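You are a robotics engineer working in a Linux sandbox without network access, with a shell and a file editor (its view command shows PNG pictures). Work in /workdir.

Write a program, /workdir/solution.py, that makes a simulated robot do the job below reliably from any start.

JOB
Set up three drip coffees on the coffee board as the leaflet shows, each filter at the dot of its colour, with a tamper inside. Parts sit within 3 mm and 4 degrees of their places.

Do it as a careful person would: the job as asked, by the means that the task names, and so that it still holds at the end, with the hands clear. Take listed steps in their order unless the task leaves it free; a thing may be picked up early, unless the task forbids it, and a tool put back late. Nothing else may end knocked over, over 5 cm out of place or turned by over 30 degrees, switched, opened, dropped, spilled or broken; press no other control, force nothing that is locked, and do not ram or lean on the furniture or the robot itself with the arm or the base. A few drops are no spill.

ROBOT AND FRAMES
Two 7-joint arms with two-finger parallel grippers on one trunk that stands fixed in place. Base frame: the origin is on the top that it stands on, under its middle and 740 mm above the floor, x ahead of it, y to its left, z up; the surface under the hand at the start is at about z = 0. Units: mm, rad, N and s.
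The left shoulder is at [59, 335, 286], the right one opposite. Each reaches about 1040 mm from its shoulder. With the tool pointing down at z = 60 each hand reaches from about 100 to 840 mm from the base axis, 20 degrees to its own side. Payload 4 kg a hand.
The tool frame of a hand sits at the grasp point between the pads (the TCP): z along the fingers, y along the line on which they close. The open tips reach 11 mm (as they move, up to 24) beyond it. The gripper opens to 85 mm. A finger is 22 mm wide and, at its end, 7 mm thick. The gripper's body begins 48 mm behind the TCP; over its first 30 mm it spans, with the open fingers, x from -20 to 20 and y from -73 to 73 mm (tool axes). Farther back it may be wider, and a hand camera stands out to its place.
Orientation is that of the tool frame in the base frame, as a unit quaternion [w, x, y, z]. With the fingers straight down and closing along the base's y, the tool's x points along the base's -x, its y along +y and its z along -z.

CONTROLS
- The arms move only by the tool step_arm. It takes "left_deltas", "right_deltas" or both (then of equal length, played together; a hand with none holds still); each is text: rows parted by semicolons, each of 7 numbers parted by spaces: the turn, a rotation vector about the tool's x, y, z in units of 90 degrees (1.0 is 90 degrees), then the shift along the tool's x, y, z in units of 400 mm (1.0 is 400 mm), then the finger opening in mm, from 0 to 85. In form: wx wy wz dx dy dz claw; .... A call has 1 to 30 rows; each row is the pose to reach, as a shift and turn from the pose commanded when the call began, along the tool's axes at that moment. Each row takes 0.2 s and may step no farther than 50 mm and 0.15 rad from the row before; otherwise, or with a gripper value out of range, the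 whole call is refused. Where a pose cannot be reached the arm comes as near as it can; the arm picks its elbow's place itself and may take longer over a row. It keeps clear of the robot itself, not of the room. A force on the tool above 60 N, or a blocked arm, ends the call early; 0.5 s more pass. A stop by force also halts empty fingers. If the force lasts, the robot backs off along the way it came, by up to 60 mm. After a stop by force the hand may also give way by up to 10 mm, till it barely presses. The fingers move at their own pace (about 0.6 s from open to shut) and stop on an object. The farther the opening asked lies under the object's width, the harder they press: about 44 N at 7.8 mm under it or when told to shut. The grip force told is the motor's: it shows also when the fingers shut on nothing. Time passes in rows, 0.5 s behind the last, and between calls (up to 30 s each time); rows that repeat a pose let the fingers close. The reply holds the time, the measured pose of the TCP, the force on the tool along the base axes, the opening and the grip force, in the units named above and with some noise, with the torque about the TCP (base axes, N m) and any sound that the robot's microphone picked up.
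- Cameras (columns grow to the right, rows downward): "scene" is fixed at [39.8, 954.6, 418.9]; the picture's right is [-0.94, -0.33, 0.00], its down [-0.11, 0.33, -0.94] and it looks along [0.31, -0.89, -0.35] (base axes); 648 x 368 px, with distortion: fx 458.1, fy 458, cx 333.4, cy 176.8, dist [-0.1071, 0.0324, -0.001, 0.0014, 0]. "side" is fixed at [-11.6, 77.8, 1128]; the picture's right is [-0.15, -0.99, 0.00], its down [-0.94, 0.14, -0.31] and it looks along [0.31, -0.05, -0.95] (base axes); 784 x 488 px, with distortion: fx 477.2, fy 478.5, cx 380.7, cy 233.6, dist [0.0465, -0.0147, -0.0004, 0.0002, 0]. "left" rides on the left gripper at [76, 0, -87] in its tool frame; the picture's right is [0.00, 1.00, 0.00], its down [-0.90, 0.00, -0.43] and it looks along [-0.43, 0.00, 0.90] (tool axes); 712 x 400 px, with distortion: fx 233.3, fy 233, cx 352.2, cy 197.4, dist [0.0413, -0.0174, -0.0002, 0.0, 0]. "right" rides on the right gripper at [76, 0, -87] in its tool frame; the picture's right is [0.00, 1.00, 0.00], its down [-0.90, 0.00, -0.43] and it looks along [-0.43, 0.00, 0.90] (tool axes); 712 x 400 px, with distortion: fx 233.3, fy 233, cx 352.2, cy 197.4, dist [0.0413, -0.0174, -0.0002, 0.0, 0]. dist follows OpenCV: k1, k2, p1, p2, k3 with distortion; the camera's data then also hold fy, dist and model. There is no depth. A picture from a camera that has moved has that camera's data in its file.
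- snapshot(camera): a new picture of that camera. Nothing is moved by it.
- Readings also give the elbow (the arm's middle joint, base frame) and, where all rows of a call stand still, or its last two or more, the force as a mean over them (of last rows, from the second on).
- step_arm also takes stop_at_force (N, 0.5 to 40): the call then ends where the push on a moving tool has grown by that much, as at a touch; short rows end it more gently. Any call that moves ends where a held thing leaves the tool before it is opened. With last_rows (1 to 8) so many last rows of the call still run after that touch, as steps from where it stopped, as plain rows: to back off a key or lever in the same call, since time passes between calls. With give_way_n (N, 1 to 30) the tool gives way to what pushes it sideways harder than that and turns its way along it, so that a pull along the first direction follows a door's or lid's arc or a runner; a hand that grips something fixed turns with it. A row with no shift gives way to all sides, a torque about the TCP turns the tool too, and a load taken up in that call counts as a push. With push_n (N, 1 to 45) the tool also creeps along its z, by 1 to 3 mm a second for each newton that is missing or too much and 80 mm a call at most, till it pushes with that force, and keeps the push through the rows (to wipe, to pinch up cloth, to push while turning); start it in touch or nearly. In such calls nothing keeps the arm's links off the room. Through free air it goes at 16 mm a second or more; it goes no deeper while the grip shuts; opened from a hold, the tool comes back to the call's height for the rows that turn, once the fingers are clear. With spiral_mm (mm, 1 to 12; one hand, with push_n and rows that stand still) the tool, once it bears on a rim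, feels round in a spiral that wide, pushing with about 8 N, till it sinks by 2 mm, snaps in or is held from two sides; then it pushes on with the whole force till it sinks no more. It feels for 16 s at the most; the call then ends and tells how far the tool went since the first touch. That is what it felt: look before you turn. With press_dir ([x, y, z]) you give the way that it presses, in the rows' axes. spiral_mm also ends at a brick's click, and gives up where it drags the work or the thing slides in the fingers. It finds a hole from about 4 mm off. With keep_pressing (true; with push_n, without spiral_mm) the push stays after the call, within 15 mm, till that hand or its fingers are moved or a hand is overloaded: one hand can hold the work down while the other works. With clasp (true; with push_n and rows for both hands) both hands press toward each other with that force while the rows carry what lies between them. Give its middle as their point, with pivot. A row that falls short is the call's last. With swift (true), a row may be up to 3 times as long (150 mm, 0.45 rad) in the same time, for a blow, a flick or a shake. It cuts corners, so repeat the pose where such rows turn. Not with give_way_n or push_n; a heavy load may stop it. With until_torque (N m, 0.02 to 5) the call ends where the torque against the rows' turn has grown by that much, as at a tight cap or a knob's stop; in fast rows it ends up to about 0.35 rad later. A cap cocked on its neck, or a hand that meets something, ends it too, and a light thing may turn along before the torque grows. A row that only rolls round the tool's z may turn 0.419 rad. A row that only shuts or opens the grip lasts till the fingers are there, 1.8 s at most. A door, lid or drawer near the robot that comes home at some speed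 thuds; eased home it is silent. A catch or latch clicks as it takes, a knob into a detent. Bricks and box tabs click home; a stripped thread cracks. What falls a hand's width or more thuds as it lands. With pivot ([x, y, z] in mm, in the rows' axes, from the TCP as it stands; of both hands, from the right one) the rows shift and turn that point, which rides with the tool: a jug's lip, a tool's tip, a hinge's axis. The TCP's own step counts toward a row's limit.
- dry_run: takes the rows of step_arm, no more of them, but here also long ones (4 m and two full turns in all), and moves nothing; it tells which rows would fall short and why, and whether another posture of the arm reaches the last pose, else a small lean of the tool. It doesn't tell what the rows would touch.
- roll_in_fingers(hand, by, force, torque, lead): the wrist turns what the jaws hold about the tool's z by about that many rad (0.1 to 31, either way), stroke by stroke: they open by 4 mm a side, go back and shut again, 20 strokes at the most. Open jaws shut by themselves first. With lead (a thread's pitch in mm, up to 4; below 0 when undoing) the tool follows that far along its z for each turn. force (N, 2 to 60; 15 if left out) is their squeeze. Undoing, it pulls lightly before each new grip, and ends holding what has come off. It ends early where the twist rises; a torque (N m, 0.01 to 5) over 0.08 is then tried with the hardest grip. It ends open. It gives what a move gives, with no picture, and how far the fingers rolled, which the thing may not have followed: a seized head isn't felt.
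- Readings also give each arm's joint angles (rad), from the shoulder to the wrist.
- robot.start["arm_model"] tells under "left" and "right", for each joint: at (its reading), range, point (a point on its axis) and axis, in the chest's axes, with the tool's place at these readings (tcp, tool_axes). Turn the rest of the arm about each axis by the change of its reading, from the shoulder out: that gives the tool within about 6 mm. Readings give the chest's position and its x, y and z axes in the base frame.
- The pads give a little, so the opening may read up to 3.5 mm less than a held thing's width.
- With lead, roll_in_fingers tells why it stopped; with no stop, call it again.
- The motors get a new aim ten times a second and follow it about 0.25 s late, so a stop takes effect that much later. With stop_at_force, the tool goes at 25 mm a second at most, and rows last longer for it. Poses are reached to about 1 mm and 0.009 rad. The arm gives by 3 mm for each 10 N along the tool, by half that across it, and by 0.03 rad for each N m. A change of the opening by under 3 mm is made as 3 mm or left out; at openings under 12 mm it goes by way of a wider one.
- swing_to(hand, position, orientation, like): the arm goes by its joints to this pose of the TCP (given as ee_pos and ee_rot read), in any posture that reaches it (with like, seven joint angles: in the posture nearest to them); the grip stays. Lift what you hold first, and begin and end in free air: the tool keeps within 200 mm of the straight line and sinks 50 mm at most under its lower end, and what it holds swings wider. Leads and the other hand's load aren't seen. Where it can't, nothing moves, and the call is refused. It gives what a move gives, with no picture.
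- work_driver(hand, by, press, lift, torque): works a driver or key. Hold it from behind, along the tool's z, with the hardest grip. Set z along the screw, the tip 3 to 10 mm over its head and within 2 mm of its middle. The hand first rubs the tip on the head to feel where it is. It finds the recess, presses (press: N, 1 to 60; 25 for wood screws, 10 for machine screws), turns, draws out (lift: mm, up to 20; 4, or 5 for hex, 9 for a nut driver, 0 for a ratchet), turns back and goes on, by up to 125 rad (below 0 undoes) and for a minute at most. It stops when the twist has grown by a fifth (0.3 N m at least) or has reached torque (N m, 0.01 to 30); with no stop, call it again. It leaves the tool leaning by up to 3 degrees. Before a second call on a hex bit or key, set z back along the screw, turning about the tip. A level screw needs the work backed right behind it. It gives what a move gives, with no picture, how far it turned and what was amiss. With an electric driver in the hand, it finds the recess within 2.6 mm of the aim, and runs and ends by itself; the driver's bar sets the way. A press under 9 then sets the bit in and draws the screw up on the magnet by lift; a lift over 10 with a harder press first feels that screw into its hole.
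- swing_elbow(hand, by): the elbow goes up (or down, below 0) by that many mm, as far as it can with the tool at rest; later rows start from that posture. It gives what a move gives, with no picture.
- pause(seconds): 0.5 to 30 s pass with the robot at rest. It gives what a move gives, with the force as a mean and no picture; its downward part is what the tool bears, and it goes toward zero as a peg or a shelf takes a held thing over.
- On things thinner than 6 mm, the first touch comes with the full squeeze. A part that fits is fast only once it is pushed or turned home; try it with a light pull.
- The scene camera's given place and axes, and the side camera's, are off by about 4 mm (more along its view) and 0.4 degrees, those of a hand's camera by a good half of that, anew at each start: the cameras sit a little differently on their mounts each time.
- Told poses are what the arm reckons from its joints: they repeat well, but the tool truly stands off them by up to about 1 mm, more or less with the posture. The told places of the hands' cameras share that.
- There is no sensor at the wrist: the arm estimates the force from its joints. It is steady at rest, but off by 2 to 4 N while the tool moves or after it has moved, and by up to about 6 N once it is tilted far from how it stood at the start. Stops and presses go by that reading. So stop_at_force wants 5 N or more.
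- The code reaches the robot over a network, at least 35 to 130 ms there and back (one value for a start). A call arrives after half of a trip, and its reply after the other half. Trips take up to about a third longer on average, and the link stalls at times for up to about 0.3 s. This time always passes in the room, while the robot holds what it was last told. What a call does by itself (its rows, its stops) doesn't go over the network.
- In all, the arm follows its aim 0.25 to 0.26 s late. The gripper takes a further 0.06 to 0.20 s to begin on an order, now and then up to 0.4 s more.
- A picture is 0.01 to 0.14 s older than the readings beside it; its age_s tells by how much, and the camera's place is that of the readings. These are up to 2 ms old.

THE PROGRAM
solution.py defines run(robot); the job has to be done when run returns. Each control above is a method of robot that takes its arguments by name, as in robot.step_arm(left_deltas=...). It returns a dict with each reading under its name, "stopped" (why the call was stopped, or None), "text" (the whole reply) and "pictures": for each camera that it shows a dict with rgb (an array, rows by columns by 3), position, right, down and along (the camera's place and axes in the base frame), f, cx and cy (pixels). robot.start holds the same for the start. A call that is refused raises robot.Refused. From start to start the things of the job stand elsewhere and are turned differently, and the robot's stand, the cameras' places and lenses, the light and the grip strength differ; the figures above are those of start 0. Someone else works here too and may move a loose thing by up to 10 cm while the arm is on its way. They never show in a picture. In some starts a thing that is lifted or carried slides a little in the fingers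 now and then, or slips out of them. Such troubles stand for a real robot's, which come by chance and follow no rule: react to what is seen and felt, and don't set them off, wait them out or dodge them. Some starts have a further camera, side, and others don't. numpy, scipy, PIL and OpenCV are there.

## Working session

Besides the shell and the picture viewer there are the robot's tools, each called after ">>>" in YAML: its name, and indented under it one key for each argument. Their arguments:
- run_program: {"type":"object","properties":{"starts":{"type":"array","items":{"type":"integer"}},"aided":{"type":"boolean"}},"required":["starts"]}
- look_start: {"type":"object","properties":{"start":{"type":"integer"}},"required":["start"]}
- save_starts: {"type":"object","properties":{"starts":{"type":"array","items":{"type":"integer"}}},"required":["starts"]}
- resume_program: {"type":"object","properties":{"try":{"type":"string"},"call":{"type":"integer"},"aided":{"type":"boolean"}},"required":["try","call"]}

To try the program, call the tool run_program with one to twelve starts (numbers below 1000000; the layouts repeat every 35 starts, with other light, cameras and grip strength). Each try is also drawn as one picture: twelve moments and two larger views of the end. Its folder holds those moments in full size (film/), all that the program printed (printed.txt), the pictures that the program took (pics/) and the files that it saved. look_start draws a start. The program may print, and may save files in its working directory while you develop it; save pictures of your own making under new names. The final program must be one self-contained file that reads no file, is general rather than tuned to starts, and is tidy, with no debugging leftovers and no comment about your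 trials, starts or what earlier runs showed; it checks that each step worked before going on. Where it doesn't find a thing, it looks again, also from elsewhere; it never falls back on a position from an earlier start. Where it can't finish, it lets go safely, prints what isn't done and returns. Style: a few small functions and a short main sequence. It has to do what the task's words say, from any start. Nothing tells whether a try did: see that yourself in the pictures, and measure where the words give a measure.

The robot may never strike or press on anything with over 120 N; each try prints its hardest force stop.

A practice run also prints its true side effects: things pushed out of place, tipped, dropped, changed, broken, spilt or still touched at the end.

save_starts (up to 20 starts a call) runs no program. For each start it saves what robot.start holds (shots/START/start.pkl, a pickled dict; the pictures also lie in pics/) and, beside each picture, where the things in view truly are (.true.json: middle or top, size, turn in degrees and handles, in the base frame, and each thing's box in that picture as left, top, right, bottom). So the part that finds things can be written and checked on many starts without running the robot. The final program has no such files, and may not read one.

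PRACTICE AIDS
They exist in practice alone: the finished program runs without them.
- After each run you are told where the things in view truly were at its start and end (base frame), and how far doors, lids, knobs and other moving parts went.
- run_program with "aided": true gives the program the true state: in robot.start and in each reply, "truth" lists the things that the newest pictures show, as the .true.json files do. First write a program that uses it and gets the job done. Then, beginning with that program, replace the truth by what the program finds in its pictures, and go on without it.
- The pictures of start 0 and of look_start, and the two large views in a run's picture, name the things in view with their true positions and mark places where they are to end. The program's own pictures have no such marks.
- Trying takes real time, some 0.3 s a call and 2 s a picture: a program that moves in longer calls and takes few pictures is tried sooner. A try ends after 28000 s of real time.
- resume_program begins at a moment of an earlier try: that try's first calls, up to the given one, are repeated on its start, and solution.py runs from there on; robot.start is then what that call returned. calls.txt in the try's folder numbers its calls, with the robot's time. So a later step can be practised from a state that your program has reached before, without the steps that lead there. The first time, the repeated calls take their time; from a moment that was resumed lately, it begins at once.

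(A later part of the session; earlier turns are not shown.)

```bash
cd /workdir/dev; cat src/30_see.py
```

```text
# ---------------------------------------------------------------- finding things

STEP, LINE, INNER = 'step', 'dark line', 'step from dull to vivid'
NEAR, FAR = 'step on the near side', 'step on the far side'
EDGES = {  # radius, height and form of the edges that a part shows, its rim first
    'glass': [(27.75, 81, LINE), (23.25, 25, STEP), (24.2, 2, NEAR)],
    'plate': [(38.6, 16, STEP), (22.25, 8, FAR), (37, 6, NEAR)],
    'cup': [(26.1, 59.5, INNER), (28.1, 59.5, STEP), (27.7, 4.5, NEAR)],
    'tamper': [(24.4, 2.5, FAR), (5.75, 35, STEP), (24.5, 0, NEAR)],
    'lid': [(29.9, 7.3, FAR), (7.5, 26, STEP), (29.9, 6, NEAR)],
    'tin': [(42.5, 100, STEP)],
}
RIM_CONTRAST = {'glass': 0.15, 'plate': 0.12, 'cup': 0.08, 'tamper': 0.025, 'lid': 0.12, 'tin': 0.03}
MOUNT_PLAY = np.array([2, 2, 3, 0.005, 0.005, 0.005])


class Rings:
    """Reads a picture along circles round the axes of many trial parts at once."""

    def __init__(self, shot, feet, frames=np.eye(3), count=48):
        self.shot, self.out = shot, np.float32(circle(1, 0, count))
        self.along = np.float32(np.cross(UP, self.out))
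        self.eye = np.float32((shot.at - feet)[:, None] @ frames)
        self.matrix = np.float32(np.swapaxes(shot.matrix @ frames, -1, -2))
        self.pixel = np.linalg.norm(self.eye, axis=2, keepdims=True) / np.float32(shot.lens[0, 0])

    def read(self, image, radius, z, along=0):
        rays = (self.out * radius + self.along * along + np.float32(UP * z) - self.eye) @ self.matrix
        return sample(image, rays[..., :2] / np.maximum(rays[..., 2:], 1))

    def mean(self, image, radius, z):
        """The mean over the part of the circle that is in view, if that is most of it."""
        values = self.read(image, radius, z)
        seen = np.isfinite(values[..., 0]).sum(1, keepdims=True)
        return np.nansum(values, 1) / np.where(seen > 0.55 * len(self.out), seen, np.nan)

    def edge(self, radius, z, form=STEP):
        """How clearly the circle runs along an edge, point by point."""
        def change(out, along):
            step = self.read(rgb, radius + out, z, along) - self.read(rgb, radius - out, z, -along)
            return np.sqrt(np.einsum('...i,...i', step, step))
        rgb = self.shot.rgb
        if form == LINE:
            inner, middle, outer = (self.read(rgb, radius + k * (0.8 + 1.5 * self.pixel), z).sum(2) for k in (-1, 0, 1))
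            return np.maximum(np.minimum(inner, outer) - middle, 0)
        return np.maximum(change(self.pixel, 0) - change(0, self.pixel), 0)

    def outline(self, kind):
        """How well the trial parts' edges lie on those of the picture."""
        total = 0
        for radius, z, form in EDGES[kind]:
            strength, facing = self.edge(radius, z, form), (self.eye @ self.out.T)[:, 0] > radius
            if form == INNER:
                inner, outer = (np.ptp(self.read(self.shot.rgb, radius + k * self.pixel, z), 2) for k in (-1, 1))
                strength *= ramp(outer - inner, -0.03, 0.03)
            total += np.nansum((np.sqrt(strength + 0.01) - 0.15) * {NEAR: facing, FAR: ~facing}.get(form, 1), 1)
        return total / len(self.out)

    def roundness(self, kind, edge=0):
        """The share of the trial parts' rims, as far as they are in view, that lies on an edge."""
        radius, z, form = EDGES[kind][edge]
        strength = np.fmax.reduce([self.edge(radius + k * self.pixel, z, form) for k in (-1, 0, 1)])
        seen = np.maximum(np.isfinite(strength).sum(1), len(self.out) / 3)
        return np.nansum(ramp(strength / RIM_CONTRAST[kind], 0.3, 1), 1) / seen

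    def likeness(self, kind):
        """How much the trial parts look like this kind, from 0 to 1, for each of its colours."""
        def tint(radius, z):
            return self.mean(self.shot.tints, radius, z)[:, :3]

        def plain(radius, z):
            return 1 - self.mean(self.shot.tints, radius, z).sum(1, keepdims=True).clip(0, 1)

        def mark(name, radius, z):
            return self.mean(self.shot.marks, radius, z)[:, [MARKS.index(name)]]
        cues = {
            'glass': lambda: (mark('line', 27.75, 81), 1 - mark('line', 20, 81), 1 - mark('dark', 18, 81) / 2,
                              ramp(mark('milk', 15, 25), 0, 0.6)),
            'plate': lambda: (tint(35, 15), tint(24, 9), 1 - tint(45, 15), ramp(mark('edge', 39, 16), 0.3, 0.9)),
            'cup': lambda: (mark('dark', 21, 60), mark('dark', 10, 60), ramp(tint(26.5, 60), 0, 0.5),
                            plain(35, 60) ** 0.5, 1 - mark('dark', 33, 60) / 2, ramp(mark('edge', 28, 60), 0.3, 0.9)),
            'tamper': lambda: (mark('edge', 24, 3), ramp(mark('edge', 12, 3), 0, 0.5), ramp(mark('edge', 39, 0), 1, 0.4),
                               plain(18, 3), 1 - mark('milk', 15, 3), 1 - mark('dark', 18, 3), 1 - mark('dark', 36, 0)),
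            'lid': lambda: (ramp(tint(25, 8), 0.3, 0.8), ramp(tint(16, 10), 0.2, 0.6), 1 - tint(36, 7), plain(3, 27),
                            ramp(mark('edge', 30, 7), 0.3, 0.9)),
            'tin': lambda: (mark('edge', 42, 100), plain(34, 100), 1 - mark('edge', 30, 100), 1 - mark('edge', 15, 100),
                            ramp(1 - plain(42, 50), 0, 0.2)),
        }[kind]()
        return np.nan_to_num(np.prod(np.broadcast_arrays(*cues), 0))


def best_fit(score, spread):
    """The offset that scores best, found by ever narrower random trials."""
    random = np.random.default_rng(0)
    trials = random.uniform(-1, 1, (600 * np.count_nonzero(spread), len(spread)))
    trials = trials * abs(trials) * spread
    for _ in range(7):
        best = trials[np.argsort(score(trials))[-20:]]
        trials = np.vstack([best, best.mean(0) + random.normal(size=(250, 20)) @ (best - best.mean(0)) / 3])
    return best.mean(0)


def measure(shot, part, spread, yaw=0.0, stiffness=0.0):
    """The part with its edges fitted to the picture, and with its roundness as the score.

    spread bounds the shifts ahead, sideways and up, and the lean ahead; stiffness holds each back."""
    def poses(offsets):
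        lean = turn(level[:, 1], offsets[:, 3])
        return part.foot + grip - lean @ grip + offsets[:, :3] @ level.T, lean @ axes_along(part.axis)

    def score(offsets):
        return Rings(shot, *poses(offsets)).outline(part.kind) - 0.03 * np.log1p((offsets * stiffness) ** 2).sum(1)
    level, grip = turn(UP, yaw), part.axis * KINDS[part.kind].grip
    feet, frames = poses(best_fit(score, spread)[None])
    return replace(part, foot=feet[0], axis=frames[0, :, 2], score=Rings(shot, feet, frames).roundness(part.kind)[0])


def detect(shot, kind, spots):
    """The upright parts of this kind that the picture shows at any of the spots."""
    scores = Rings(shot, spots, count=16).likeness(kind)
    for _ in range(6):
        index, colour = np.unravel_index(scores.argmax(), scores.shape)
        if scores[index, colour] < 0.25:
            return
        scores[np.linalg.norm(spots - spots[index], axis=1) < 45] = 0
        part = measure(shot, Part(kind, COLOURS[colour] if kind in COLOURED else None, spots[index]), [10, 10, 0, 0])
        part.score = part.score ** 2 * Rings(shot, part.foot[None]).likeness(kind)[0, colour]
        note('cand', part, shot)  # DEV
        if part.score > (0.3 if kind == 'tin' else 0.55):
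            yield replace(part, score=part.score - np.linalg.norm(part.foot - shot.at) / 2000)


def find_parts(shot, kinds, spots, solids):
    """The upright parts in the picture, leaving out what lies behind the solids."""
    spots = spots[np.linalg.norm((spots - shot.at) * LEVEL, axis=1) < 380]
    free, found = shot.rgb[..., 0].copy(), []
    for solid in solids:
        shot.blank(free, solid)
    for kind in sorted(kinds, key=lambda kind: kind != 'cup'):  # a cup's wall can pass for a lid
        in_view = spots[np.isfinite(shot.pick(free, spots + UP * EDGES[kind][0][1]))]
        for part in detect(shot, kind, in_view) if len(in_view) else ():
            found.append(part)
            if kind == 'cup':
                shot.blank(free, part.hull())
    return found


def find_dots(shot):
    """The coloured dots that the picture shows whole, as (colour, place)."""
    for index, colour in enumerate(COLOURS):
        _, _, stats, middles = cv2.connectedComponentsWithStats(np.uint8(shot.tints[..., index] > 0.5))
        spots = shot.on_plane(middles[stats[:, cv2.CC_STAT_AREA] > 12], BOARD_SIZE[2])
        inside, around = (Rings(shot, spots).read(shot.tints, DOT_RADIUS + k, 0).mean(1)[:, index] for k in (-3, 4))
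        for spot in spots[inside - around > 0.6]:
            spot += best_fit(lambda shifts: np.nansum(Rings(shot, spot + shifts).edge(DOT_RADIUS, 0) ** 0.5, 1), [2, 2, 0])
            edge = Rings(shot, spot[None]).edge(DOT_RADIUS, 0)
            note('dot', colour, spot, edge)  # DEV
            if np.mean(edge > 0.03) > 0.9:
                yield colour, spot


def find_board(shots):
    """The board, from three dots in a row with wood on one side of them; None if it is not seen."""
    def support(board):
        far_side = np.array([board.point(colour, 40, BOARD_SIZE[2]) for colour in COLOURS])
        red, _, blue = np.vstack([shot.pick(shot.rgb, far_side) for shot in shots]).T
        hits = [colour for colour, dot in dots if apart(dot, board.dot(colour)) < 8]
        return len(hits) * (set(hits) == set(COLOURS)) * ((red - blue > 0.07).sum() > (red - blue < 0.07).sum())
    dots, boards = [dot for shot in shots for dot in find_dots(shot)], []
    for (first, a), (last, b) in permutations(dots, 2):
        if first != last and abs(apart(a, b) - 2 * RECESS_PITCH) < 8:
            yaw = np.arctan2(b[0] - a[0], a[1] - b[1])
            order = first, *set(COLOURS) - {first, last}, last
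            boards.append(Board((a + b) / 2 * LEVEL - turn(UP, yaw)[:, 0] * DOT_X, yaw, order))
    return max(filter(support, boards), key=support, default=None)


def fit_board(board, shots, mount, calibrate=False):
    """The board and, if asked, the camera's mount, fitted to the dots; and how many of them were seen."""
    seen = [(shot, colour, shot.project(dot)) for shot in shots for colour, dot in find_dots(shot)
            if apart(dot, board.dot(colour)) < 12]

    def misses(x):
        trial = replace(board, middle=board.middle + [*x[:2], 0], yaw=board.yaw + x[2])
        for shot in shots:
            shot.remount(mount + x[3:])
        return np.concatenate([shot.project(trial.dot(colour)) - pixel for shot, colour, pixel in seen] + [0.2 * x / play])
    play = np.r_[10, 10, 0.03, MOUNT_PLAY] if calibrate else np.r_[5, 5, 0.01, MOUNT_PLAY / 1000]
    x = least_squares(misses, np.zeros(9), x_scale=play, loss='soft_l1', f_scale=0.4).x
    note('dots', len(seen), misses(x), x, calibrate)  # DEV
    return replace(board, middle=board.middle + [*x[:2], 0], yaw=board.yaw + x[2]), mount + x[3:], len(seen)


def tracked_points(a, b):
    """Corners that two nearby pictures both show, as points in the room."""
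    grey = [np.uint8(np.nan_to_num(shot.rgb.mean(2) * 200).clip(0, 255)) for shot in (a, b)]
    mask = cv2.erode(np.uint8(np.isfinite(a.rgb[..., 0])), np.ones((21, 21)))
    here = cv2.goodFeaturesToTrack(grey[0], 600, 0.01, 5, mask=mask)[:, 0]
    there = cv2.calcOpticalFlowPyrLK(*grey, here, None, winSize=(15, 15), maxLevel=4)[0]
    back = cv2.calcOpticalFlowPyrLK(*grey[::-1], there, None, winSize=(15, 15), maxLevel=4)[0]
    points = cv2.triangulatePoints(*(shot.matrix @ np.c_[np.eye(3), -shot.at] for shot in (a, b)), here.T, there.T)
    points = (points[:3] / points[3]).T
    return points[(np.linalg.norm(back - here, axis=1) < 0.5) & (np.linalg.norm(b.project(points) - there, axis=1) < 1.5)]


def find_leaflet(a, b):
    """The leaflet, as the leaning plane with most print on it; None if it is not seen whole."""
    def densest(values, span):
        inside = (values >= values[:, None]) & (values < values[:, None] + span)
        return inside[inside.sum(1).argmax()]

    def plane(yaw):
        ahead, sideways, up = (points @ turn(UP, yaw)).T
        front = ahead - up * np.tan(LEAFLET_LEAN)
        on = densest(front, 8)
        return yaw, front[on], sideways[on]
    points = tracked_points(a, b)
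    points = points[(points[:, 2] > 20) & (points[:, 2] < LEAFLET_SIZE[2])]
    if len(points) < 40:
        return None
    yaw, front, sideways = max(map(plane, np.arange(-0.7, 0.7, 0.005)), key=lambda fit: len(fit[1]))
    sideways = sideways[densest(sideways, LEAFLET_SIZE[1] - 5)]
    if len(sideways) < 40 or np.ptp(sideways) < 0.85 * LEAFLET_SIZE[1]:
        return None
    leaflet = Leaflet(turn(UP, yaw) @ [front.mean(), (sideways.min() + sideways.max()) / 2, 0], yaw)
    across, sides = leaflet.axes[:, 1], leaflet.face().reshape(15, 15, 3)[[0, -1]].reshape(-1, 3)

    def contrast(shift):
        step = a.pick(a.rgb, sides + (shift + 2) * across) - a.pick(a.rgb, sides + (shift - 2) * across)
        return np.nansum(np.linalg.norm(step, axis=1))
    return replace(leaflet, front=leaflet.front + max(range(-20, 21), key=contrast) * across)
```

```bash
cd /workdir/dev; cat src/40_arm.py src/50_room.py src/60_plan.py
```

```text
# ---------------------------------------------------------------- arms

CAMERA = np.array([76.0, 0.0, -87.0])  # in the tool frame
SIGHT = np.array([-0.1, 0.0, 1.0])     # a line of sight from there that passes clear of what the hand holds
HIGH = 320.0                           # at this height the hand passes over everything


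@dataclass(frozen=True)
class Pose:
    """A tool pose: pointing down, leant by tilt about the line of closing, turned by yaw."""
    at: np.ndarray
    yaw: float
    tilt: float = 0.0

    @property
    def axes(self):
        return turn(UP, self.yaw) @ turn([0, 1, 0], self.tilt) @ DOWN

    def moved(self, shift):
        return replace(self, at=self.at + shift)

    def raised(self, z):
        """This pose, lifted to z if it is lower."""
        return self.moved(UP * max(z - self.at[2], 0))

    def backed(self, rise):
        """This pose, drawn back along the fingers until it has risen that much."""
        along = self.axes[:, 2]
        return self.moved(along * rise / along[2])

    def watching(self, point):
        """This pose, shifted on the level until its camera has a good view of the point."""
        camera, sight = self.at + self.axes @ CAMERA, self.axes @ SIGHT
        return self.moved(point - camera - sight * (point - camera)[2] / sight[2])


def tip_reach(width):
    """How far the finger tips stand beyond the TCP at this opening."""
    return np.sqrt(57.15 ** 2 - (width / 2 - 5.6) ** 2) - 32.65


class Arm:
    def __init__(self, robot, hand):
        self.robot, self.hand = robot, hand
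        self.side = 1 if hand == 'left' else -1
        model = robot.start['arm_model'][hand]
        joints = np.array(model['point'] + [model['tcp']]) + robot.start['chest position']
        self.shoulder = np.append(joints[0, :2], joints[1, 2])
        self.lengths = np.linalg.norm(np.diff(joints[[1, 3, 5, 7]], axis=0), axis=1)
        self.limits = np.array(model['range'])
        self.claw = 85.0
        self.mount = np.zeros(6)
        self.held = None  # the part between the fingers, in the tool frame
        self.read(robot.start)

    def read(self, reply, aim=None):
        """Takes in a reply and keeps track of the commanded pose; tells whether the aim was reached."""
        self.at = np.array(reply[self.hand + '_ee_pos'])
        self.axes = Rotation.from_quat(reply[self.hand + '_ee_rot'], scalar_first=True).as_matrix()
        self.width = reply[self.hand + '_width']
        self.joints = np.array(reply[self.hand + '_joint angles'])
        self.elbow = np.array(reply[self.hand + '_elbow'])
        self.aim_at, self.aim_axes = self.at, self.axes
        if aim is None or reply['stopped']:
            return False
        lag = Rotation.from_matrix(self.axes @ aim.axes.T).as_rotvec()
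        if np.linalg.norm(self.at - aim.at) > 5 or np.linalg.norm(lag) > 0.04:
            return False
        self.aim_at = aim.at + 0.5 * (self.at - aim.at)
        self.aim_axes = Rotation.from_rotvec(0.5 * lag).as_matrix() @ aim.axes
        return True

    @property
    def pose(self):
        axes = self.aim_axes
        return Pose(self.aim_at, np.arctan2(-axes[0, 1], axes[1, 1]), np.arctan2(axes[2, 0], -axes[2, 2]))

    @property
    def load(self):
        """The held part, in the base frame."""
        return replace(self.held, foot=self.at + self.axes @ self.held.foot, axis=self.axes @ self.held.axis)

    def polar(self, pose):
        """Radius, bearing, height, twist and tilt about the shoulder, alike for both arms."""
        x, y = pose.at[:2] - self.shoulder[:2]
        bearing = np.arctan2(self.side * y, x)
        twist = (self.side * pose.yaw - bearing + 0.3) % (2 * np.pi) - 0.3
        return np.array([np.hypot(x, y), bearing, pose.at[2], twist, pose.tilt])

    def from_polar(self, radius, bearing, z=HIGH, twist=0.35, tilt=0.0):
        x, y = self.shoulder[:2] + radius * np.array([np.cos(bearing), self.side * np.sin(bearing)])
        return Pose(np.array([x, y, z]), self.side * (bearing + twist), tilt)

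    def yaw_at(self, point, twist):
        return self.side * (self.polar(Pose(point, 0))[1] + twist)

    def posture(self, pose):
        """Joint angles with the elbow up, or None if the pose is out of easy reach."""
        upper, fore, hand = self.lengths
        mirror = np.diag([1, self.side, 1])
        axes = mirror @ pose.axes @ mirror
        x, y, z = mirror @ (pose.at - self.shoulder) - hand * axes[:, 2]
        span, bearing = np.linalg.norm([x, y, z]), np.arctan2(y, x)
        if not upper - fore < span < upper + fore - 12:
            return None
        elbow = np.pi - np.arccos((upper ** 2 + fore ** 2 - span ** 2) / (2 * upper * fore))
        lean = np.arctan2(np.hypot(x, y), z) - np.arccos((upper ** 2 + span ** 2 - fore ** 2) / (2 * upper * span))
        wrist = (turn(UP, bearing) @ turn([0, 1, 0], lean + elbow)).T @ axes
        joints = np.array([-bearing, lean, 0, elbow, np.arctan2(wrist[1, 2], wrist[0, 2]),
                           np.arccos(np.clip(wrist[2, 2], -1, 1)), np.arctan2(-wrist[2, 1], wrist[2, 0])])
        inside = (joints > self.limits[:, 0] + 0.06) & (joints < self.limits[:, 1] - 0.06)
        return joints if inside.all() and abs(joints[4]) < 1.2 else None

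    def reaches(self, poses):
        return all(self.posture(pose) is not None for pose in poses)

    def body(self):
        """The arm as balls (x, y, z, radius), from its base outward."""
        wrist = self.at - self.lengths[2] * self.axes[:, 2]
        chain = [self.shoulder * LEVEL, self.shoulder, self.elbow, wrist, self.at - 60 * self.axes[:, 2]]
        return np.vstack([np.c_[np.linspace(a, b, 14), np.full(14, radius)]
                          for a, b, radius in zip(chain, chain[1:], (52, 62, 55, 80))])

    @staticmethod
    def line(a, b):
        """Poses along the straight way from a to b."""
        spin = (b.yaw - a.yaw + np.pi) % (2 * np.pi) - np.pi
        count = int(max(np.linalg.norm(b.at - a.at) / 40, np.hypot(spin, b.tilt - a.tilt) / 0.12)) + 1
        return [Pose(a.at + k * (b.at - a.at), a.yaw + k * spin, a.tilt + k * (b.tilt - a.tilt))
                for k in np.arange(1, count + 1) / count]

    def arc(self, a, b):
        """Poses along the way round the shoulder from a to b."""
        a, b = self.polar(a), self.polar(b)
        d = b - a
        length = np.linalg.norm([d[0], max(a[0], b[0]) * d[1], d[2]])
        count = int(max(length / 40, np.hypot(d[1] + d[3], d[4]) / 0.12)) + 1
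        return [self.from_polar(*(a + k * d)) for k in np.arange(1, count + 1) / count]

    def call(self, control, **arguments):
        try:
            return getattr(self.robot, control)(**arguments)
        except self.robot.Refused as refusal:
            raise Trouble(f'{control} was refused: {refusal}') from None

    def play(self, poses, **options):
        """Sends the poses as rows of one call; tells whether the last one was reached."""
        rows = []
        for pose in poses:
            spin = Rotation.from_matrix(self.aim_axes.T @ pose.axes).as_rotvec() / (np.pi / 2)
            shift = self.aim_axes.T @ (pose.at - self.aim_at) / 400
            rows.append(' '.join(f'{v:.6f}' for v in (*spin, *shift, self.claw)))
        reply = self.call('step_arm', **{self.hand + '_deltas': ';'.join(rows)}, **options)
        reached = self.read(reply, poses[-1])
        note('move', self, poses[-1], reply, reached)  # DEV
        if self.held and ('left the tool' in (reply['stopped'] or '') or self.width < KINDS[self.held.kind].width - 6):
            part, self.held = self.load, None
            raise Dropped(part)
        return reached

    def follow(self, poses):
        poses = poses + poses[-1:]
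        for first in range(0, len(poses), 30):
            if not self.play(poses[first:first + 30]):
                raise Stuck(f'the {self.hand} arm did not get where it was sent')

    def go(self, *poses):
        """Moves in straight lines through the poses."""
        self.follow([step for a, b in zip((self.pose, *poses), poses) for step in self.line(a, b)])

    def feel(self, pose):
        """Moves gently toward the pose and stops at a touch; tells whether it got there."""
        return self.play(self.line(self.pose, pose), stop_at_force=7)

    def fingers(self, opening):
        self.claw = float(np.clip(opening, 0, 85))
        self.play([self.pose])

    def swing(self, pose):
        """Goes to the pose by the joints, which also puts the elbow up again."""
        reply = self.call('swing_to', hand=self.hand, position=pose.at.tolist(), like=self.posture(pose).tolist(),
                          orientation=Rotation.from_matrix(pose.axes).as_quat(scalar_first=True).tolist())
        reached = self.read(reply, pose)
        note('swing', self, pose, reply, reached)  # DEV
        if not reached:
            raise Stuck(f'the {self.hand} arm did not swing to where it was sent')

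    def look(self):
        reply = self.call('snapshot', camera=self.hand)
        note('pic', self, reply)  # DEV
        return Shot(reply['pictures'][self.hand], self)


# ---------------------------------------------------------------- the table and keeping clear

MAST_BALLS = np.c_[np.linspace([0, 0, 100], [-150, 0, 800], 30), np.full(30, 26)]
MAST_BOXES = [(np.array([0, 0, 92]), np.eye(3), np.array([77, 29, 17])),
              (np.array([0, 0, 40]), np.eye(3), np.array([44, 44, 40]))]


def hand_balls(width):
    """The hand with its wrist and cameras as balls (x, y, z, radius), in the tool frame."""
    tip, pad = tip_reach(width), width / 2
    finger = [(x, pad + 6, tip - back, 7) for x in (-5, 5) for back in (7, 18, 29)]
    finger += [(0, pad + 14, tip - 46, 20), (0, (pad + 72) / 2, (tip - 124) / 2, 17), (0, 53, -78, 18),
               (0, 16, -80, 32), (62, 28, -157, 22)]
    middle = [(86, 0, -100, 24), (58, 0, -115, 14), (62, 0, -157, 22), (-42, 0, -100, 26)]
    middle += [(0, 0, -back, 43) for back in range(120, 340, 35)]
    return np.vstack([finger, np.multiply(finger, [1, -1, 1, 1]), middle])


def load_balls(held):
    """The outline of a held part as balls, in the tool frame."""
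    kind = KINDS[held.kind]
    top = 8 if held.kind in KNOBBED else kind.height
    rims = np.vstack([circle(kind.radius - 3, z, 12) for z in (3, top / 2, top - 3)])
    return np.c_[held.foot + rims @ axes_along(held.axis).T, np.full(len(rims), 3)]


def outside(gaps):
    """Signed distance to a convex solid, given the gaps to its faces on the last axis."""
    return np.linalg.norm(np.maximum(gaps, 0), axis=-1) + np.minimum(gaps.max(-1), 0)


class Obstacles:
    def __init__(self, parts, boxes, balls):
        self.posts = np.array([(*p.foot[:2], KINDS[p.kind].radius, p.top[2]) for p in parts]).reshape(-1, 4)
        self.boxes = MAST_BOXES + boxes
        self.balls = np.vstack([MAST_BALLS, balls])

    def gaps(self, points):
        around = cdist(points[:, :2], self.posts[:, :2]) - self.posts[:, 2]
        gaps = [outside(np.dstack([around, points[:, 2:] - self.posts[:, 3]])).min(1, initial=np.inf),
                (cdist(points, self.balls[:, :3]) - self.balls[:, 3]).min(1)]
        return np.min(gaps + [outside(abs((points - middle) @ axes) - half) for middle, axes, half in self.boxes], 0)

    def clearance(self, poses, shape):
        """The least gap between the shape, at any of the poses, and the obstacles."""
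        points = np.vstack([pose.at + shape[:, :3] @ pose.axes.T for pose in poses])
        return (self.gaps(points) - np.tile(shape[:, 3], len(poses))).min()


class Table:
    """What is known of the things on the table."""

    def __init__(self):
        self.board = self.leaflet = None
        self.loose = []
        self.stacks = {colour: {} for colour in COLOURS}  # by kind, how far each part sits off its place

    @property
    def placed(self):
        return [self.board.seat(kind, colour, stack[kind]) for colour, stack in self.stacks.items() for kind in stack]

    @property
    def free_height(self):
        return max([part.top[2] for part in self.loose + self.placed] + [KINDS['tin'].height]) + 18

    def lacks(self, part):
        """Whether a part like this one is still unaccounted for."""
        return sum(map(part.is_like, self.loose + self.placed)) < (1 if part.colour or part.kind == 'tin' else 3)

    def take_in(self, shots):
        """Brings the loose parts up to date; returns those of them that the pictures show."""
        spots = table_grid(4)
        spots[self.board.covers(spots), 2] = BOARD_SIZE[2]
        solids = [self.leaflet.face()] + [part.hull() for part in self.placed]
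        kinds = [kind for kind in KINDS if any(kind not in stack for stack in self.stacks.values())]
        fresh, shown = [], []
        for part in sorted((p for shot in shots for p in find_parts(shot, kinds, spots, solids)), key=lambda p: -p.score):
            if all(apart(part.foot, other.foot) > 45 for other in fresh):
                fresh.append(part)
        for new, old in sorted(product(fresh, self.loose), key=lambda pair: apart(pair[0].foot, pair[1].foot)):
            moved = apart(new.foot, old.foot)
            if new in fresh and old not in shown and new.is_like(old) and moved < (20 if self.lacks(new) else 130):
                if moved > 15 or new.score > old.score:
                    note('shift', old, new)  # DEV
                    old.foot, old.score = new.foot, new.score
                fresh.remove(new)
                shown.append(old)
        for new in fresh:
            if self.lacks(new):
                note('new', new)  # DEV
                self.loose.append(new)
                shown.append(new)
        return shown

    def take_out(self, part):
        self.loose = [other for other in self.loose if other is not part]
        for colour, stack in self.stacks.items():
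            if apart(part.foot, self.board.seat(part.kind, colour).foot) < 15:
                stack.pop(part.kind, None)

    def obstacles(self, arms, arm, without=None):
        """What is in the way of this arm, but for the parts that stand at one spot."""
        parts = [part for part in self.loose + self.placed if without is None or apart(part.foot, without) > 15]
        balls = np.vstack([other.body()[:14] if other is arm else other.body() for other in arms])
        return Obstacles(parts, self.leaflet.boxes() + [self.board.box()], balls)


# ---------------------------------------------------------------- choosing grips and ways

TILTS = np.radians([0, -12, 12, -24, 24, -34, 34])
TWISTS = np.radians(np.arange(15, 345, 15))


def grip_pose(part, yaw, tilt):
    kind = KINDS[part.kind]
    overlap = (kind.grip - kind.tips - 9 * abs(np.sin(tilt))) / np.cos(tilt)
    pose = Pose(part.foot + kind.grip * part.axis, yaw, tilt)
    return pose.moved(pose.axes[:, 2] * (overlap - tip_reach(kind.width)))


def in_tool(part, at, axes):
    return replace(part, foot=axes.T @ (part.foot - at), axis=axes.T @ part.axis)


def setting_pose(held, foot, yaw):
    """The pose in which the held part stands upright on the given foot."""
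    pose = Pose(foot, yaw, np.arctan2(held.axis[0], -held.axis[2]))
    return pose.moved(-pose.axes @ held.foot)


def cost_of(gap, twist):
    return np.inf if gap < 2 else 10 * np.exp(-gap / 6) + 0.15 * abs(twist - 0.5)


class Planner:
    def __init__(self, table, arms):
        self.table, self.arms = table, arms

    def grip_gap(self, arm, part, pose):
        """The least gap of hand and part on the way to this grip and back."""
        obstacles = self.table.obstacles(self.arms, arm, part.foot)
        way = [pose.backed(rise) for rise in (0, 25, 50, 75, self.table.free_height)]
        if not arm.reaches([way[0], way[-1]]):
            return -np.inf
        return min(obstacles.clearance(way, hand_balls(KINDS[part.kind].opening)),
                   obstacles.clearance(way[1:], load_balls(in_tool(part, pose.at, pose.axes))) + 10)

    def best_grip(self, arm, part, tilt):
        poses = [grip_pose(part, arm.yaw_at(part.foot, twist), tilt) for twist in TWISTS]
        costs = [cost_of(self.grip_gap(arm, part, pose), twist) for pose, twist in zip(poses, TWISTS)]
        return min(costs), poses[np.argmin(costs)]

    def viewpoint(self, held, foot, yaw):
        """Where the hand, carrying this part, looks at the place that it goes to."""
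        pose = setting_pose(held, foot, yaw).moved(UP * (self.table.free_height - foot[2]))
        return pose.watching(foot + UP * KINDS[held.kind].plunge)

    def best_setting(self, arm, held, foot):
        """The cost and the yaw of the best way to set the held part down there."""
        def cost(twist):
            pose = setting_pose(held, foot, arm.yaw_at(foot, twist))
            view = self.viewpoint(held, foot, pose.yaw)
            way = [pose, pose.raised(view.at[2]), view]
            if not arm.reaches(way):
                return np.inf
            return cost_of(min(obstacles.clearance(way, hand), obstacles.clearance([view], load) + 5), twist)
        obstacles = self.table.obstacles(self.arms, arm, foot)
        hand, load = hand_balls(min(KINDS[held.kind].width + 12, 85)), load_balls(held)
        costs = [cost(twist) for twist in TWISTS]
        return min(costs), arm.yaw_at(foot, TWISTS[np.argmin(costs)])

    def transfer(self, part, foot, max_tilt):
        """The arm and the grip that best take the part to that foot; None if there is none."""
        best, least = None, np.inf
        for tilt, arm in product(TILTS[abs(TILTS) <= max_tilt], self.arms):
            cost = 3 * abs(tilt) + apart(arm.shoulder, part.foot) / 500
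            if cost < least:
                grip_cost, pose = self.best_grip(arm, part, tilt)
                cost += grip_cost
            if cost < least:
                cost += self.best_setting(arm, in_tool(part, pose.at, pose.axes), foot)[0]
            if cost < least:
                best, least = (arm, pose), cost
        note('plan', part, best, least)  # DEV
        return best

    def free_spots(self):
        """Bare spots of the table that the arms reach with ease, the roomiest first."""
        spots = table_grid(30)
        reach = cdist(spots[:, :2], [arm.shoulder[:2] for arm in self.arms]).min(1)
        spots = spots[(reach > 290) & (reach < 560) & (spots[:, 0] > 120) & (abs(spots[:, 1]) < 520)]
        gaps = self.table.obstacles(self.arms, None).gaps(spots + UP * 10)
        order = np.argsort(abs(spots[:, 1]) / 20 - np.minimum(gaps, 90))
        return spots[order][gaps[order] > 55][:40]

    def way(self, arm, goal):
        """Poses to the goal: up, round the shoulder and down, no higher than is needed to keep clear."""
        def merit(way):
            return min(obstacles.clearance(way[1:-1], shape), 14) - 8 * (not arm.reaches(way))
        obstacles, start = self.table.obstacles(self.arms, arm), arm.pose
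        shape, hang = hand_balls(arm.claw), 25
        if arm.held:
            shape, hang = np.vstack([hand_balls(arm.width), load_balls(arm.held)]), arm.at[2] - arm.load.foot[2]
        ways = []
        for height in np.arange(self.table.free_height + hang, 370, 25):
            a, b = start.raised(height), goal.raised(height)
            inner, outer = sorted(map(arm.polar, (a, b)), key=lambda polar: polar[0])
            corner = arm.from_polar(max(inner[0], 330), *outer[1:])
            for middle in (arm.arc(a, b), arm.arc(a, corner) + arm.arc(corner, b)):
                ways.append(arm.line(start, a) + middle + arm.line(b, goal))
                if merit(ways[-1]) >= 14:
                    return ways[-1]
        note('tight way', max(map(merit, ways)))  # DEV
        return max(ways, key=merit)
```

```bash
cd /workdir/dev; cat src/70_job.py
```

```text
# ---------------------------------------------------------------- the job

SURVEY = [(320, 1.3, 0.25), (480, 0.7, 0), (320, 0.35, 0.25), (480, 0.1, 0),  # radius, bearing and tilt
          (480, -0.5, 0), (320, -0.5, 0.25), (320, -1.3, 0.25)]
ATTEMPTS = 10
TOLERANCE = 3.0


class Job:
    def __init__(self, robot):
        self.arms = [Arm(robot, 'left'), Arm(robot, 'right')]
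        self.table = Table()
        self.planner = Planner(self.table, self.arms)
        self.active = self.arms[0]
        self.last_seen = None  # where a part was let go of or went missing

    def park(self, arm):
        """Takes the arm out to its own side, with the elbow up."""
        rest = arm.from_polar(350, 1.25)
        if np.linalg.norm(rest.at - arm.at) < 10:
            return
        before = arm.from_polar(370, 1.05)
        try:
            arm.follow(self.planner.way(arm, before) if self.table.leaflet else
                       arm.line(arm.pose, arm.pose.raised(HIGH)) + arm.arc(arm.pose.raised(HIGH), before))
        except Stuck:
            arm.play(arm.line(arm.pose, arm.pose.raised(HIGH)))
        arm.swing(rest)

    def engage(self, arm):
        """Clears the table for this arm."""
        for other in self.arms:
            if other is not arm or abs(arm.joints[2]) > 1.3:
                self.park(other)
        self.active = arm

    def travel(self, arm, goal):
        try:
            arm.follow(self.planner.way(arm, goal))
        except Stuck:
            self.park(arm)
            arm.follow(self.planner.way(arm, goal))

    def overlook(self, arm, pose):
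        """A picture from a pose that is high above everything."""
        self.engage(arm)
        arm.follow(self.planner.way(arm, pose) if arm.at[2] < HIGH - 5 else arm.arc(arm.pose, pose))
        return arm.look()

    def sweep(self, twist):
        """Pictures of the whole table, each with the arm that took it."""
        for arm, (radius, bearing, tilt) in product(self.arms, SURVEY):
            yield arm, self.overlook(arm, arm.from_polar(radius, bearing, HIGH, twist, tilt * np.cos(twist)))

    def survey(self):
        """Finds the board, the leaflet and the parts, and calibrates the hands' cameras."""
        for arm in self.arms:
            self.park(arm)
        pictures = []
        for twist in (0.35, 1.9):
            pictures += self.sweep(twist)
            self.table.board = find_board([shot for _, shot in pictures])
            if self.table.board:
                break
        else:
            raise Trouble('the board was not found')
        self.locate_leaflet()
        for arm in self.arms[::-1]:
            self.calibrate(arm)
        for arm, shot in pictures:
            shot.remount(arm.mount)
        self.table.take_in([shot for _, shot in pictures])
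        note('surveyed', self.table)  # DEV
        if len(self.table.loose) <= len(STEPS) * len(COLOURS):
            self.table.take_in([shot for _, shot in self.sweep(1.9)])

    def locate_leaflet(self):
        for arm, shift in product(self.arms[::-1], ([120, 0, HIGH], [40, 0, HIGH], [120, 150, HIGH], [120, -150, HIGH])):
            poses = [Pose(self.table.board.middle + shift + [0, y, 0], 0.0, -0.45) for y in (-20, 20)]
            if arm.reaches(poses) and abs(arm.polar(poses[0])[3] - np.pi) < np.pi:
                self.table.leaflet = find_leaflet(*(self.overlook(arm, pose) for pose in poses))
                if self.table.leaflet:
                    return
        raise Trouble('the leaflet was not found')

    def calibrate(self, arm):
        """Fits the camera's mount to pictures of the dots, taken while the hand turns over the board."""
        self.engage(arm)
        middle, shots = self.table.board.middle, []
        for z, twist in ((270, 0.3), (145, 0.3), (145, 1.87), (145, 3.44), (145, 5.0), (270, 3.44)):
            pose = Pose(middle + UP * z, arm.yaw_at(middle, twist))
            self.travel(arm, pose)
            shots.append(arm.look())
        self.table.board, arm.mount, count = fit_board(self.table.board, shots, arm.mount, calibrate=True)
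        if count < 8:
            raise Trouble('too few dots were seen to calibrate a camera')

    def views_of(self, point):
        """Pictures of a spot from several sides."""
        for twist in (0.35, 2.0, 4.0):
            for arm in sorted(self.arms, key=lambda arm: (bool(not arm.held), apart(arm.shoulder, point))):
                radius, bearing = arm.polar(Pose(point, 0))[:2]
                pose = arm.from_polar(np.clip(radius, 320, 560), bearing, HIGH, twist)
                if abs(bearing) < 1.7 and arm.reaches([pose]):
                    yield arm, self.overlook(arm, pose)
                    break

    def find(self, seat):
        """The nearest loose part for this seat; if none is known, the table is searched for one."""
        def known():
            return [part for part in self.table.loose if part.is_like(seat)]
        hint, self.last_seen = self.last_seen, None
        if hint is not None:
            for _, shot in self.views_of(hint):
                self.table.take_in([shot])
                if not self.table.lacks(seat):
                    break
        for _, shot in () if known() else chain(self.sweep(0.35), self.sweep(1.9)):
            self.table.take_in([shot])
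            if known():
                break
        if not known():
            raise Missing(f'no upright {seat} was found')
        return min(known(), key=lambda part: apart(part.foot, seat.foot))

    def approach(self, arm, part, pose):
        """Comes down over the part, looking twice; tells whether the planned grip still holds."""
        kind, planned = KINDS[part.kind], part.foot
        self.engage(arm)
        arm.claw = kind.opening
        self.travel(arm, pose.backed(self.table.free_height + 25 - pose.at[2]))
        for rise in (None, kind.height - kind.tips + 12):
            if rise:
                arm.go(pose.backed(rise))
            note('tag', 'near' if rise else 'far', part)  # DEV
            shot, part.score = arm.look(), 0
            if part in self.table.loose and part not in self.table.take_in([shot]):
                self.table.loose.remove(part)
                self.last_seen = part.foot
                arm.go(pose.backed(self.table.free_height))
                raise Trouble(f'the {part} is not where it was')
            part.foot = measure(shot, part, [4, 4, 0, 0]).foot
            note('vs', 'near' if rise else 'far', part, arm)  # DEV
            pose = grip_pose(part, pose.yaw, pose.tilt)
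            if apart(part.foot, planned) > 8 or self.planner.grip_gap(arm, part, pose) < 0:
                return False
        return True

    def grip(self, arm, part, yaw, tilt):
        """Takes the part from just above it and lifts it clear."""
        kind, pose = KINDS[part.kind], grip_pose(part, yaw, tilt)
        above = pose.backed(kind.height - kind.tips + 4)
        arm.go(above)
        if arm.feel(pose):
            arm.fingers(kind.width - 10)
            note('tag', 'grip', part)  # DEV
            seen = measure(arm.look(), part, [6, 6, 0, 0], yaw, [1, 1, 0, 0])
            note('vs', 'grip', seen, arm)  # DEV
            if -4.5 < arm.width - kind.width < 2.5 and seen.score > 0.5:
                self.table.take_out(part)
                arm.held = in_tool(seen, arm.at, arm.axes)
                return arm.go(pose.backed(max(self.table.free_height - part.foot[2], 10)))
            arm.fingers(kind.opening)
        arm.go(above, above.backed(30))
        raise Trouble(f'the {part} was not gripped')

    def fetch(self, part, foot, max_tilt):
        """Picks the part up for that place; returns the arm, or None if no grip serves both places."""
        for _ in range(ATTEMPTS):
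            plan = self.planner.transfer(part, foot, max_tilt)
            if not plan:
                return None
            arm, pose = plan
            if self.approach(arm, part, pose):
                self.grip(arm, part, pose.yaw, pose.tilt)
                return arm
        raise Trouble(f'the {part} does not stay put')

    def watch_load(self, arm, shot):
        """Measures anew how the held part sits, as it may have slid or turned in the fingers."""
        load = arm.load
        seen = measure(shot, load, [6, 1.5, 12, 0.15], arm.pose.yaw, [1.5, 1, 0.3, 40])
        note('held', load, seen, arm)  # DEV
        if seen.score > 0.6:
            arm.held = in_tool(seen, arm.at, arm.axes)

    def carry(self, arm, foot):
        """Takes the held part to where the camera sees its place; returns that picture."""
        cost, yaw = self.planner.best_setting(arm, arm.held, foot)
        if cost == np.inf:
            raise Trouble(f'the {arm.held} cannot be brought to its place as it is held')
        self.travel(arm, self.planner.viewpoint(arm.held, foot, yaw))
        note('tag', 'view', arm.load)  # DEV
        shot = arm.look()
        self.watch_load(arm, shot)
        return shot

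    def aim(self, arm, kind, colour):
        """Carries the held part to its stack; returns its place and how far the part below is off that."""
        stack, below = self.table.stacks[colour], GOES_INTO.get(kind)
        for _ in range(3):
            shot = self.carry(arm, self.table.board.seat(kind, colour).foot)
            self.table.board, _, dots = fit_board(self.table.board, [shot], arm.mount)
            foot = self.table.board.seat(kind, colour).foot
            if below:
                host = measure(shot, self.table.board.seat(below, colour, stack[below]), [6, 6, 0, 0])
                note('vs', 'below', host, arm, foot)  # DEV
                note('dots seen', dots)  # DEV
                if host.score > 0.6:
                    if dots:
                        stack[below] = (host.foot - foot) * LEVEL
                    return host.foot * LEVEL - stack[below] + UP * foot[2], stack[below]
            elif dots:
                return foot, np.zeros(3)
            shots = [shot for _, shot in self.views_of(self.table.board.middle)]
            self.table.board = find_board(shots) or self.table.board
        raise Trouble(f'the place for the {arm.held} was not seen')

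    def lower(self, arm, foot):
        """Lowers the held part gently to just over that foot; returns the height at which it stopped."""
        plunge, start = KINDS[arm.held.kind].plunge, arm.pose

        def over(rise):
            return setting_pose(arm.held, foot + UP * rise, start.yaw)
        arm.go(over(0).raised(start.at[2]), over(plunge + 14))
        note('tag', 'hover', arm.load)  # DEV
        self.watch_load(arm, arm.look())
        arm.go(over(plunge + 5))
        note('over', arm.load, foot, arm)  # DEV
        arm.feel(over(1.5))
        return arm.load.foot[2] - foot[2]

    def release(self, arm, foot):
        """Eases the held part onto that foot, opens the fingers a little and draws the hand up."""
        arm.feel(setting_pose(arm.held, foot - UP * 0.3, arm.pose.yaw))
        note('seated', arm.load, foot, arm)  # DEV
        part, arm.held = arm.load, None
        arm.fingers(KINDS[part.kind].width + (7 if part.kind in KNOBBED else 12))
        arm.go(arm.pose.raised(max(part.top[2] + 50, self.table.free_height + 25)))

    def inspect(self, kind, colour):
        """Looks from above whether the part is in its stack, and how far off its place."""
        arm, board = self.active, self.table.board
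        height = max(board.seat(kind, colour).top[2] + 25, self.table.free_height) + 112
        eye = board.point(colour, -8 if kind == 'tamper' else DOT_X, height)
        yaw = arm.side * max(arm.side * arm.yaw_at(board.seat(kind, colour).foot, 0.35), 0)
        self.travel(arm, Pose(eye - Pose(eye, yaw).axes @ CAMERA, yaw))
        note('tag', 'check', board.seat(kind, colour))  # DEV
        shot = arm.look()
        self.table.board = fit_board(board, [shot], arm.mount)[0]
        seat = self.table.board.seat(kind, colour)
        seen = measure(shot, seat, [8, 8, 0, 0])
        if kind in KNOBBED:
            seen.score = Rings(shot, seen.foot[None]).roundness(kind, edge=1)[0]
        note('vs', 'check', seen, arm, seat.foot)  # DEV
        if seen.score > 0.6:
            self.table.stacks[colour][kind], self.last_seen = seen.foot - seat.foot, None

    def set_in(self, arm, kind, colour):
        """Enters the part below at its middle and then centres both; takes aim anew if it catches."""
        for depth in (0.6, 0.6, 1.4):
            foot, offset = self.aim(arm, kind, colour)
            height = arm.at[2]
            if self.lower(arm, foot + offset) < depth * KINDS[kind].plunge:
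                self.last_seen = foot
                return self.release(arm, foot)
            arm.go(arm.pose.raised(height))
        raise Trouble(f'the {arm.held} does not go into its place')

    def set_aside(self, arm, spots):
        """Stands the held part on the first of the spots that it can be brought to."""
        for spot in spots:
            if self.planner.best_setting(arm, arm.held, spot)[0] < 5:
                self.carry(arm, spot)
                self.lower(arm, spot)
                part = replace(arm.load, foot=spot, axis=UP, score=0)
                self.release(arm, spot)
                return self.table.loose.append(part)
        raise Trouble(f'no spot was found to set the {arm.held} down')

    def restage(self, part, seat):
        """Moves a part to a spot from which it can be taken to its seat in one go."""
        self.table.loose.remove(part)
        spots = (spot for spot in self.planner.free_spots() if self.planner.transfer(part, spot, np.inf)
                 and self.planner.transfer(replace(part, foot=spot), seat.foot, KINDS[part.kind].max_tilt))
        spot = next(spots, None)
        self.table.loose.append(part)
        if spot is None:
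            raise Missing(f'the {part} is out of reach')
        arm = self.fetch(part, spot, np.inf)
        if arm:
            self.set_aside(arm, [spot])

    def empty_hands(self):
        for arm in self.arms:
            if arm.held:
                self.set_aside(arm, self.planner.free_spots())

    def install(self, kind, colour):
        """Puts one part in its place, and starts over until it is seen to sit true."""
        stack = self.table.stacks[colour]
        for attempt in range(ATTEMPTS):
            try:
                self.empty_hands()
                seat = self.table.board.seat(kind, colour)
                if self.last_seen is not None and apart(self.last_seen, seat.foot) < 40:
                    self.inspect(kind, colour)
                limit = np.inf if kind == 'tamper' else min(1.5 + 0.35 * attempt, TOLERANCE - 0.3)  # the cup centres it
                if kind in stack and np.linalg.norm(stack[kind]) < limit:
                    return
                part = self.table.board.seat(kind, colour, stack[kind]) if kind in stack else self.find(seat)
                arm = self.fetch(part, seat.foot, KINDS[kind].max_tilt)
                if arm:
                    self.set_in(arm, kind, colour)
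                elif kind not in stack:
                    self.restage(part, seat)
            except Missing as trouble:
                return print(trouble)
            except Trouble as trouble:
                print(f'{trouble}; trying again')
                if isinstance(trouble, Dropped):
                    self.last_seen = trouble.part.foot

    def finish(self):
        """Sets down what is still held, clears the hands away and tells what is not done."""
        for step in (self.empty_hands, *(partial(self.park, arm) for arm in self.arms)):
            try:
                step()
            except Trouble as trouble:
                print(trouble)
        left = [f'{kind} at the {colour} dot' for kind, colour in product(STEPS, COLOURS)
                if np.linalg.norm(self.table.stacks[colour].get(kind, np.inf)) > TOLERANCE]
        print('Not done: ' + ', '.join(left) if left else 'All three coffees are set up.')


def run(robot):
    job = Job(robot)
    try:
        job.survey()
        for (layer, kind), colour in product(enumerate(STEPS), COLOURS):
            if len(job.table.stacks[colour]) == layer:
                job.install(kind, colour)
    except Trouble as trouble:
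        print(trouble)
    job.finish()
    note('end')  # DEV
```

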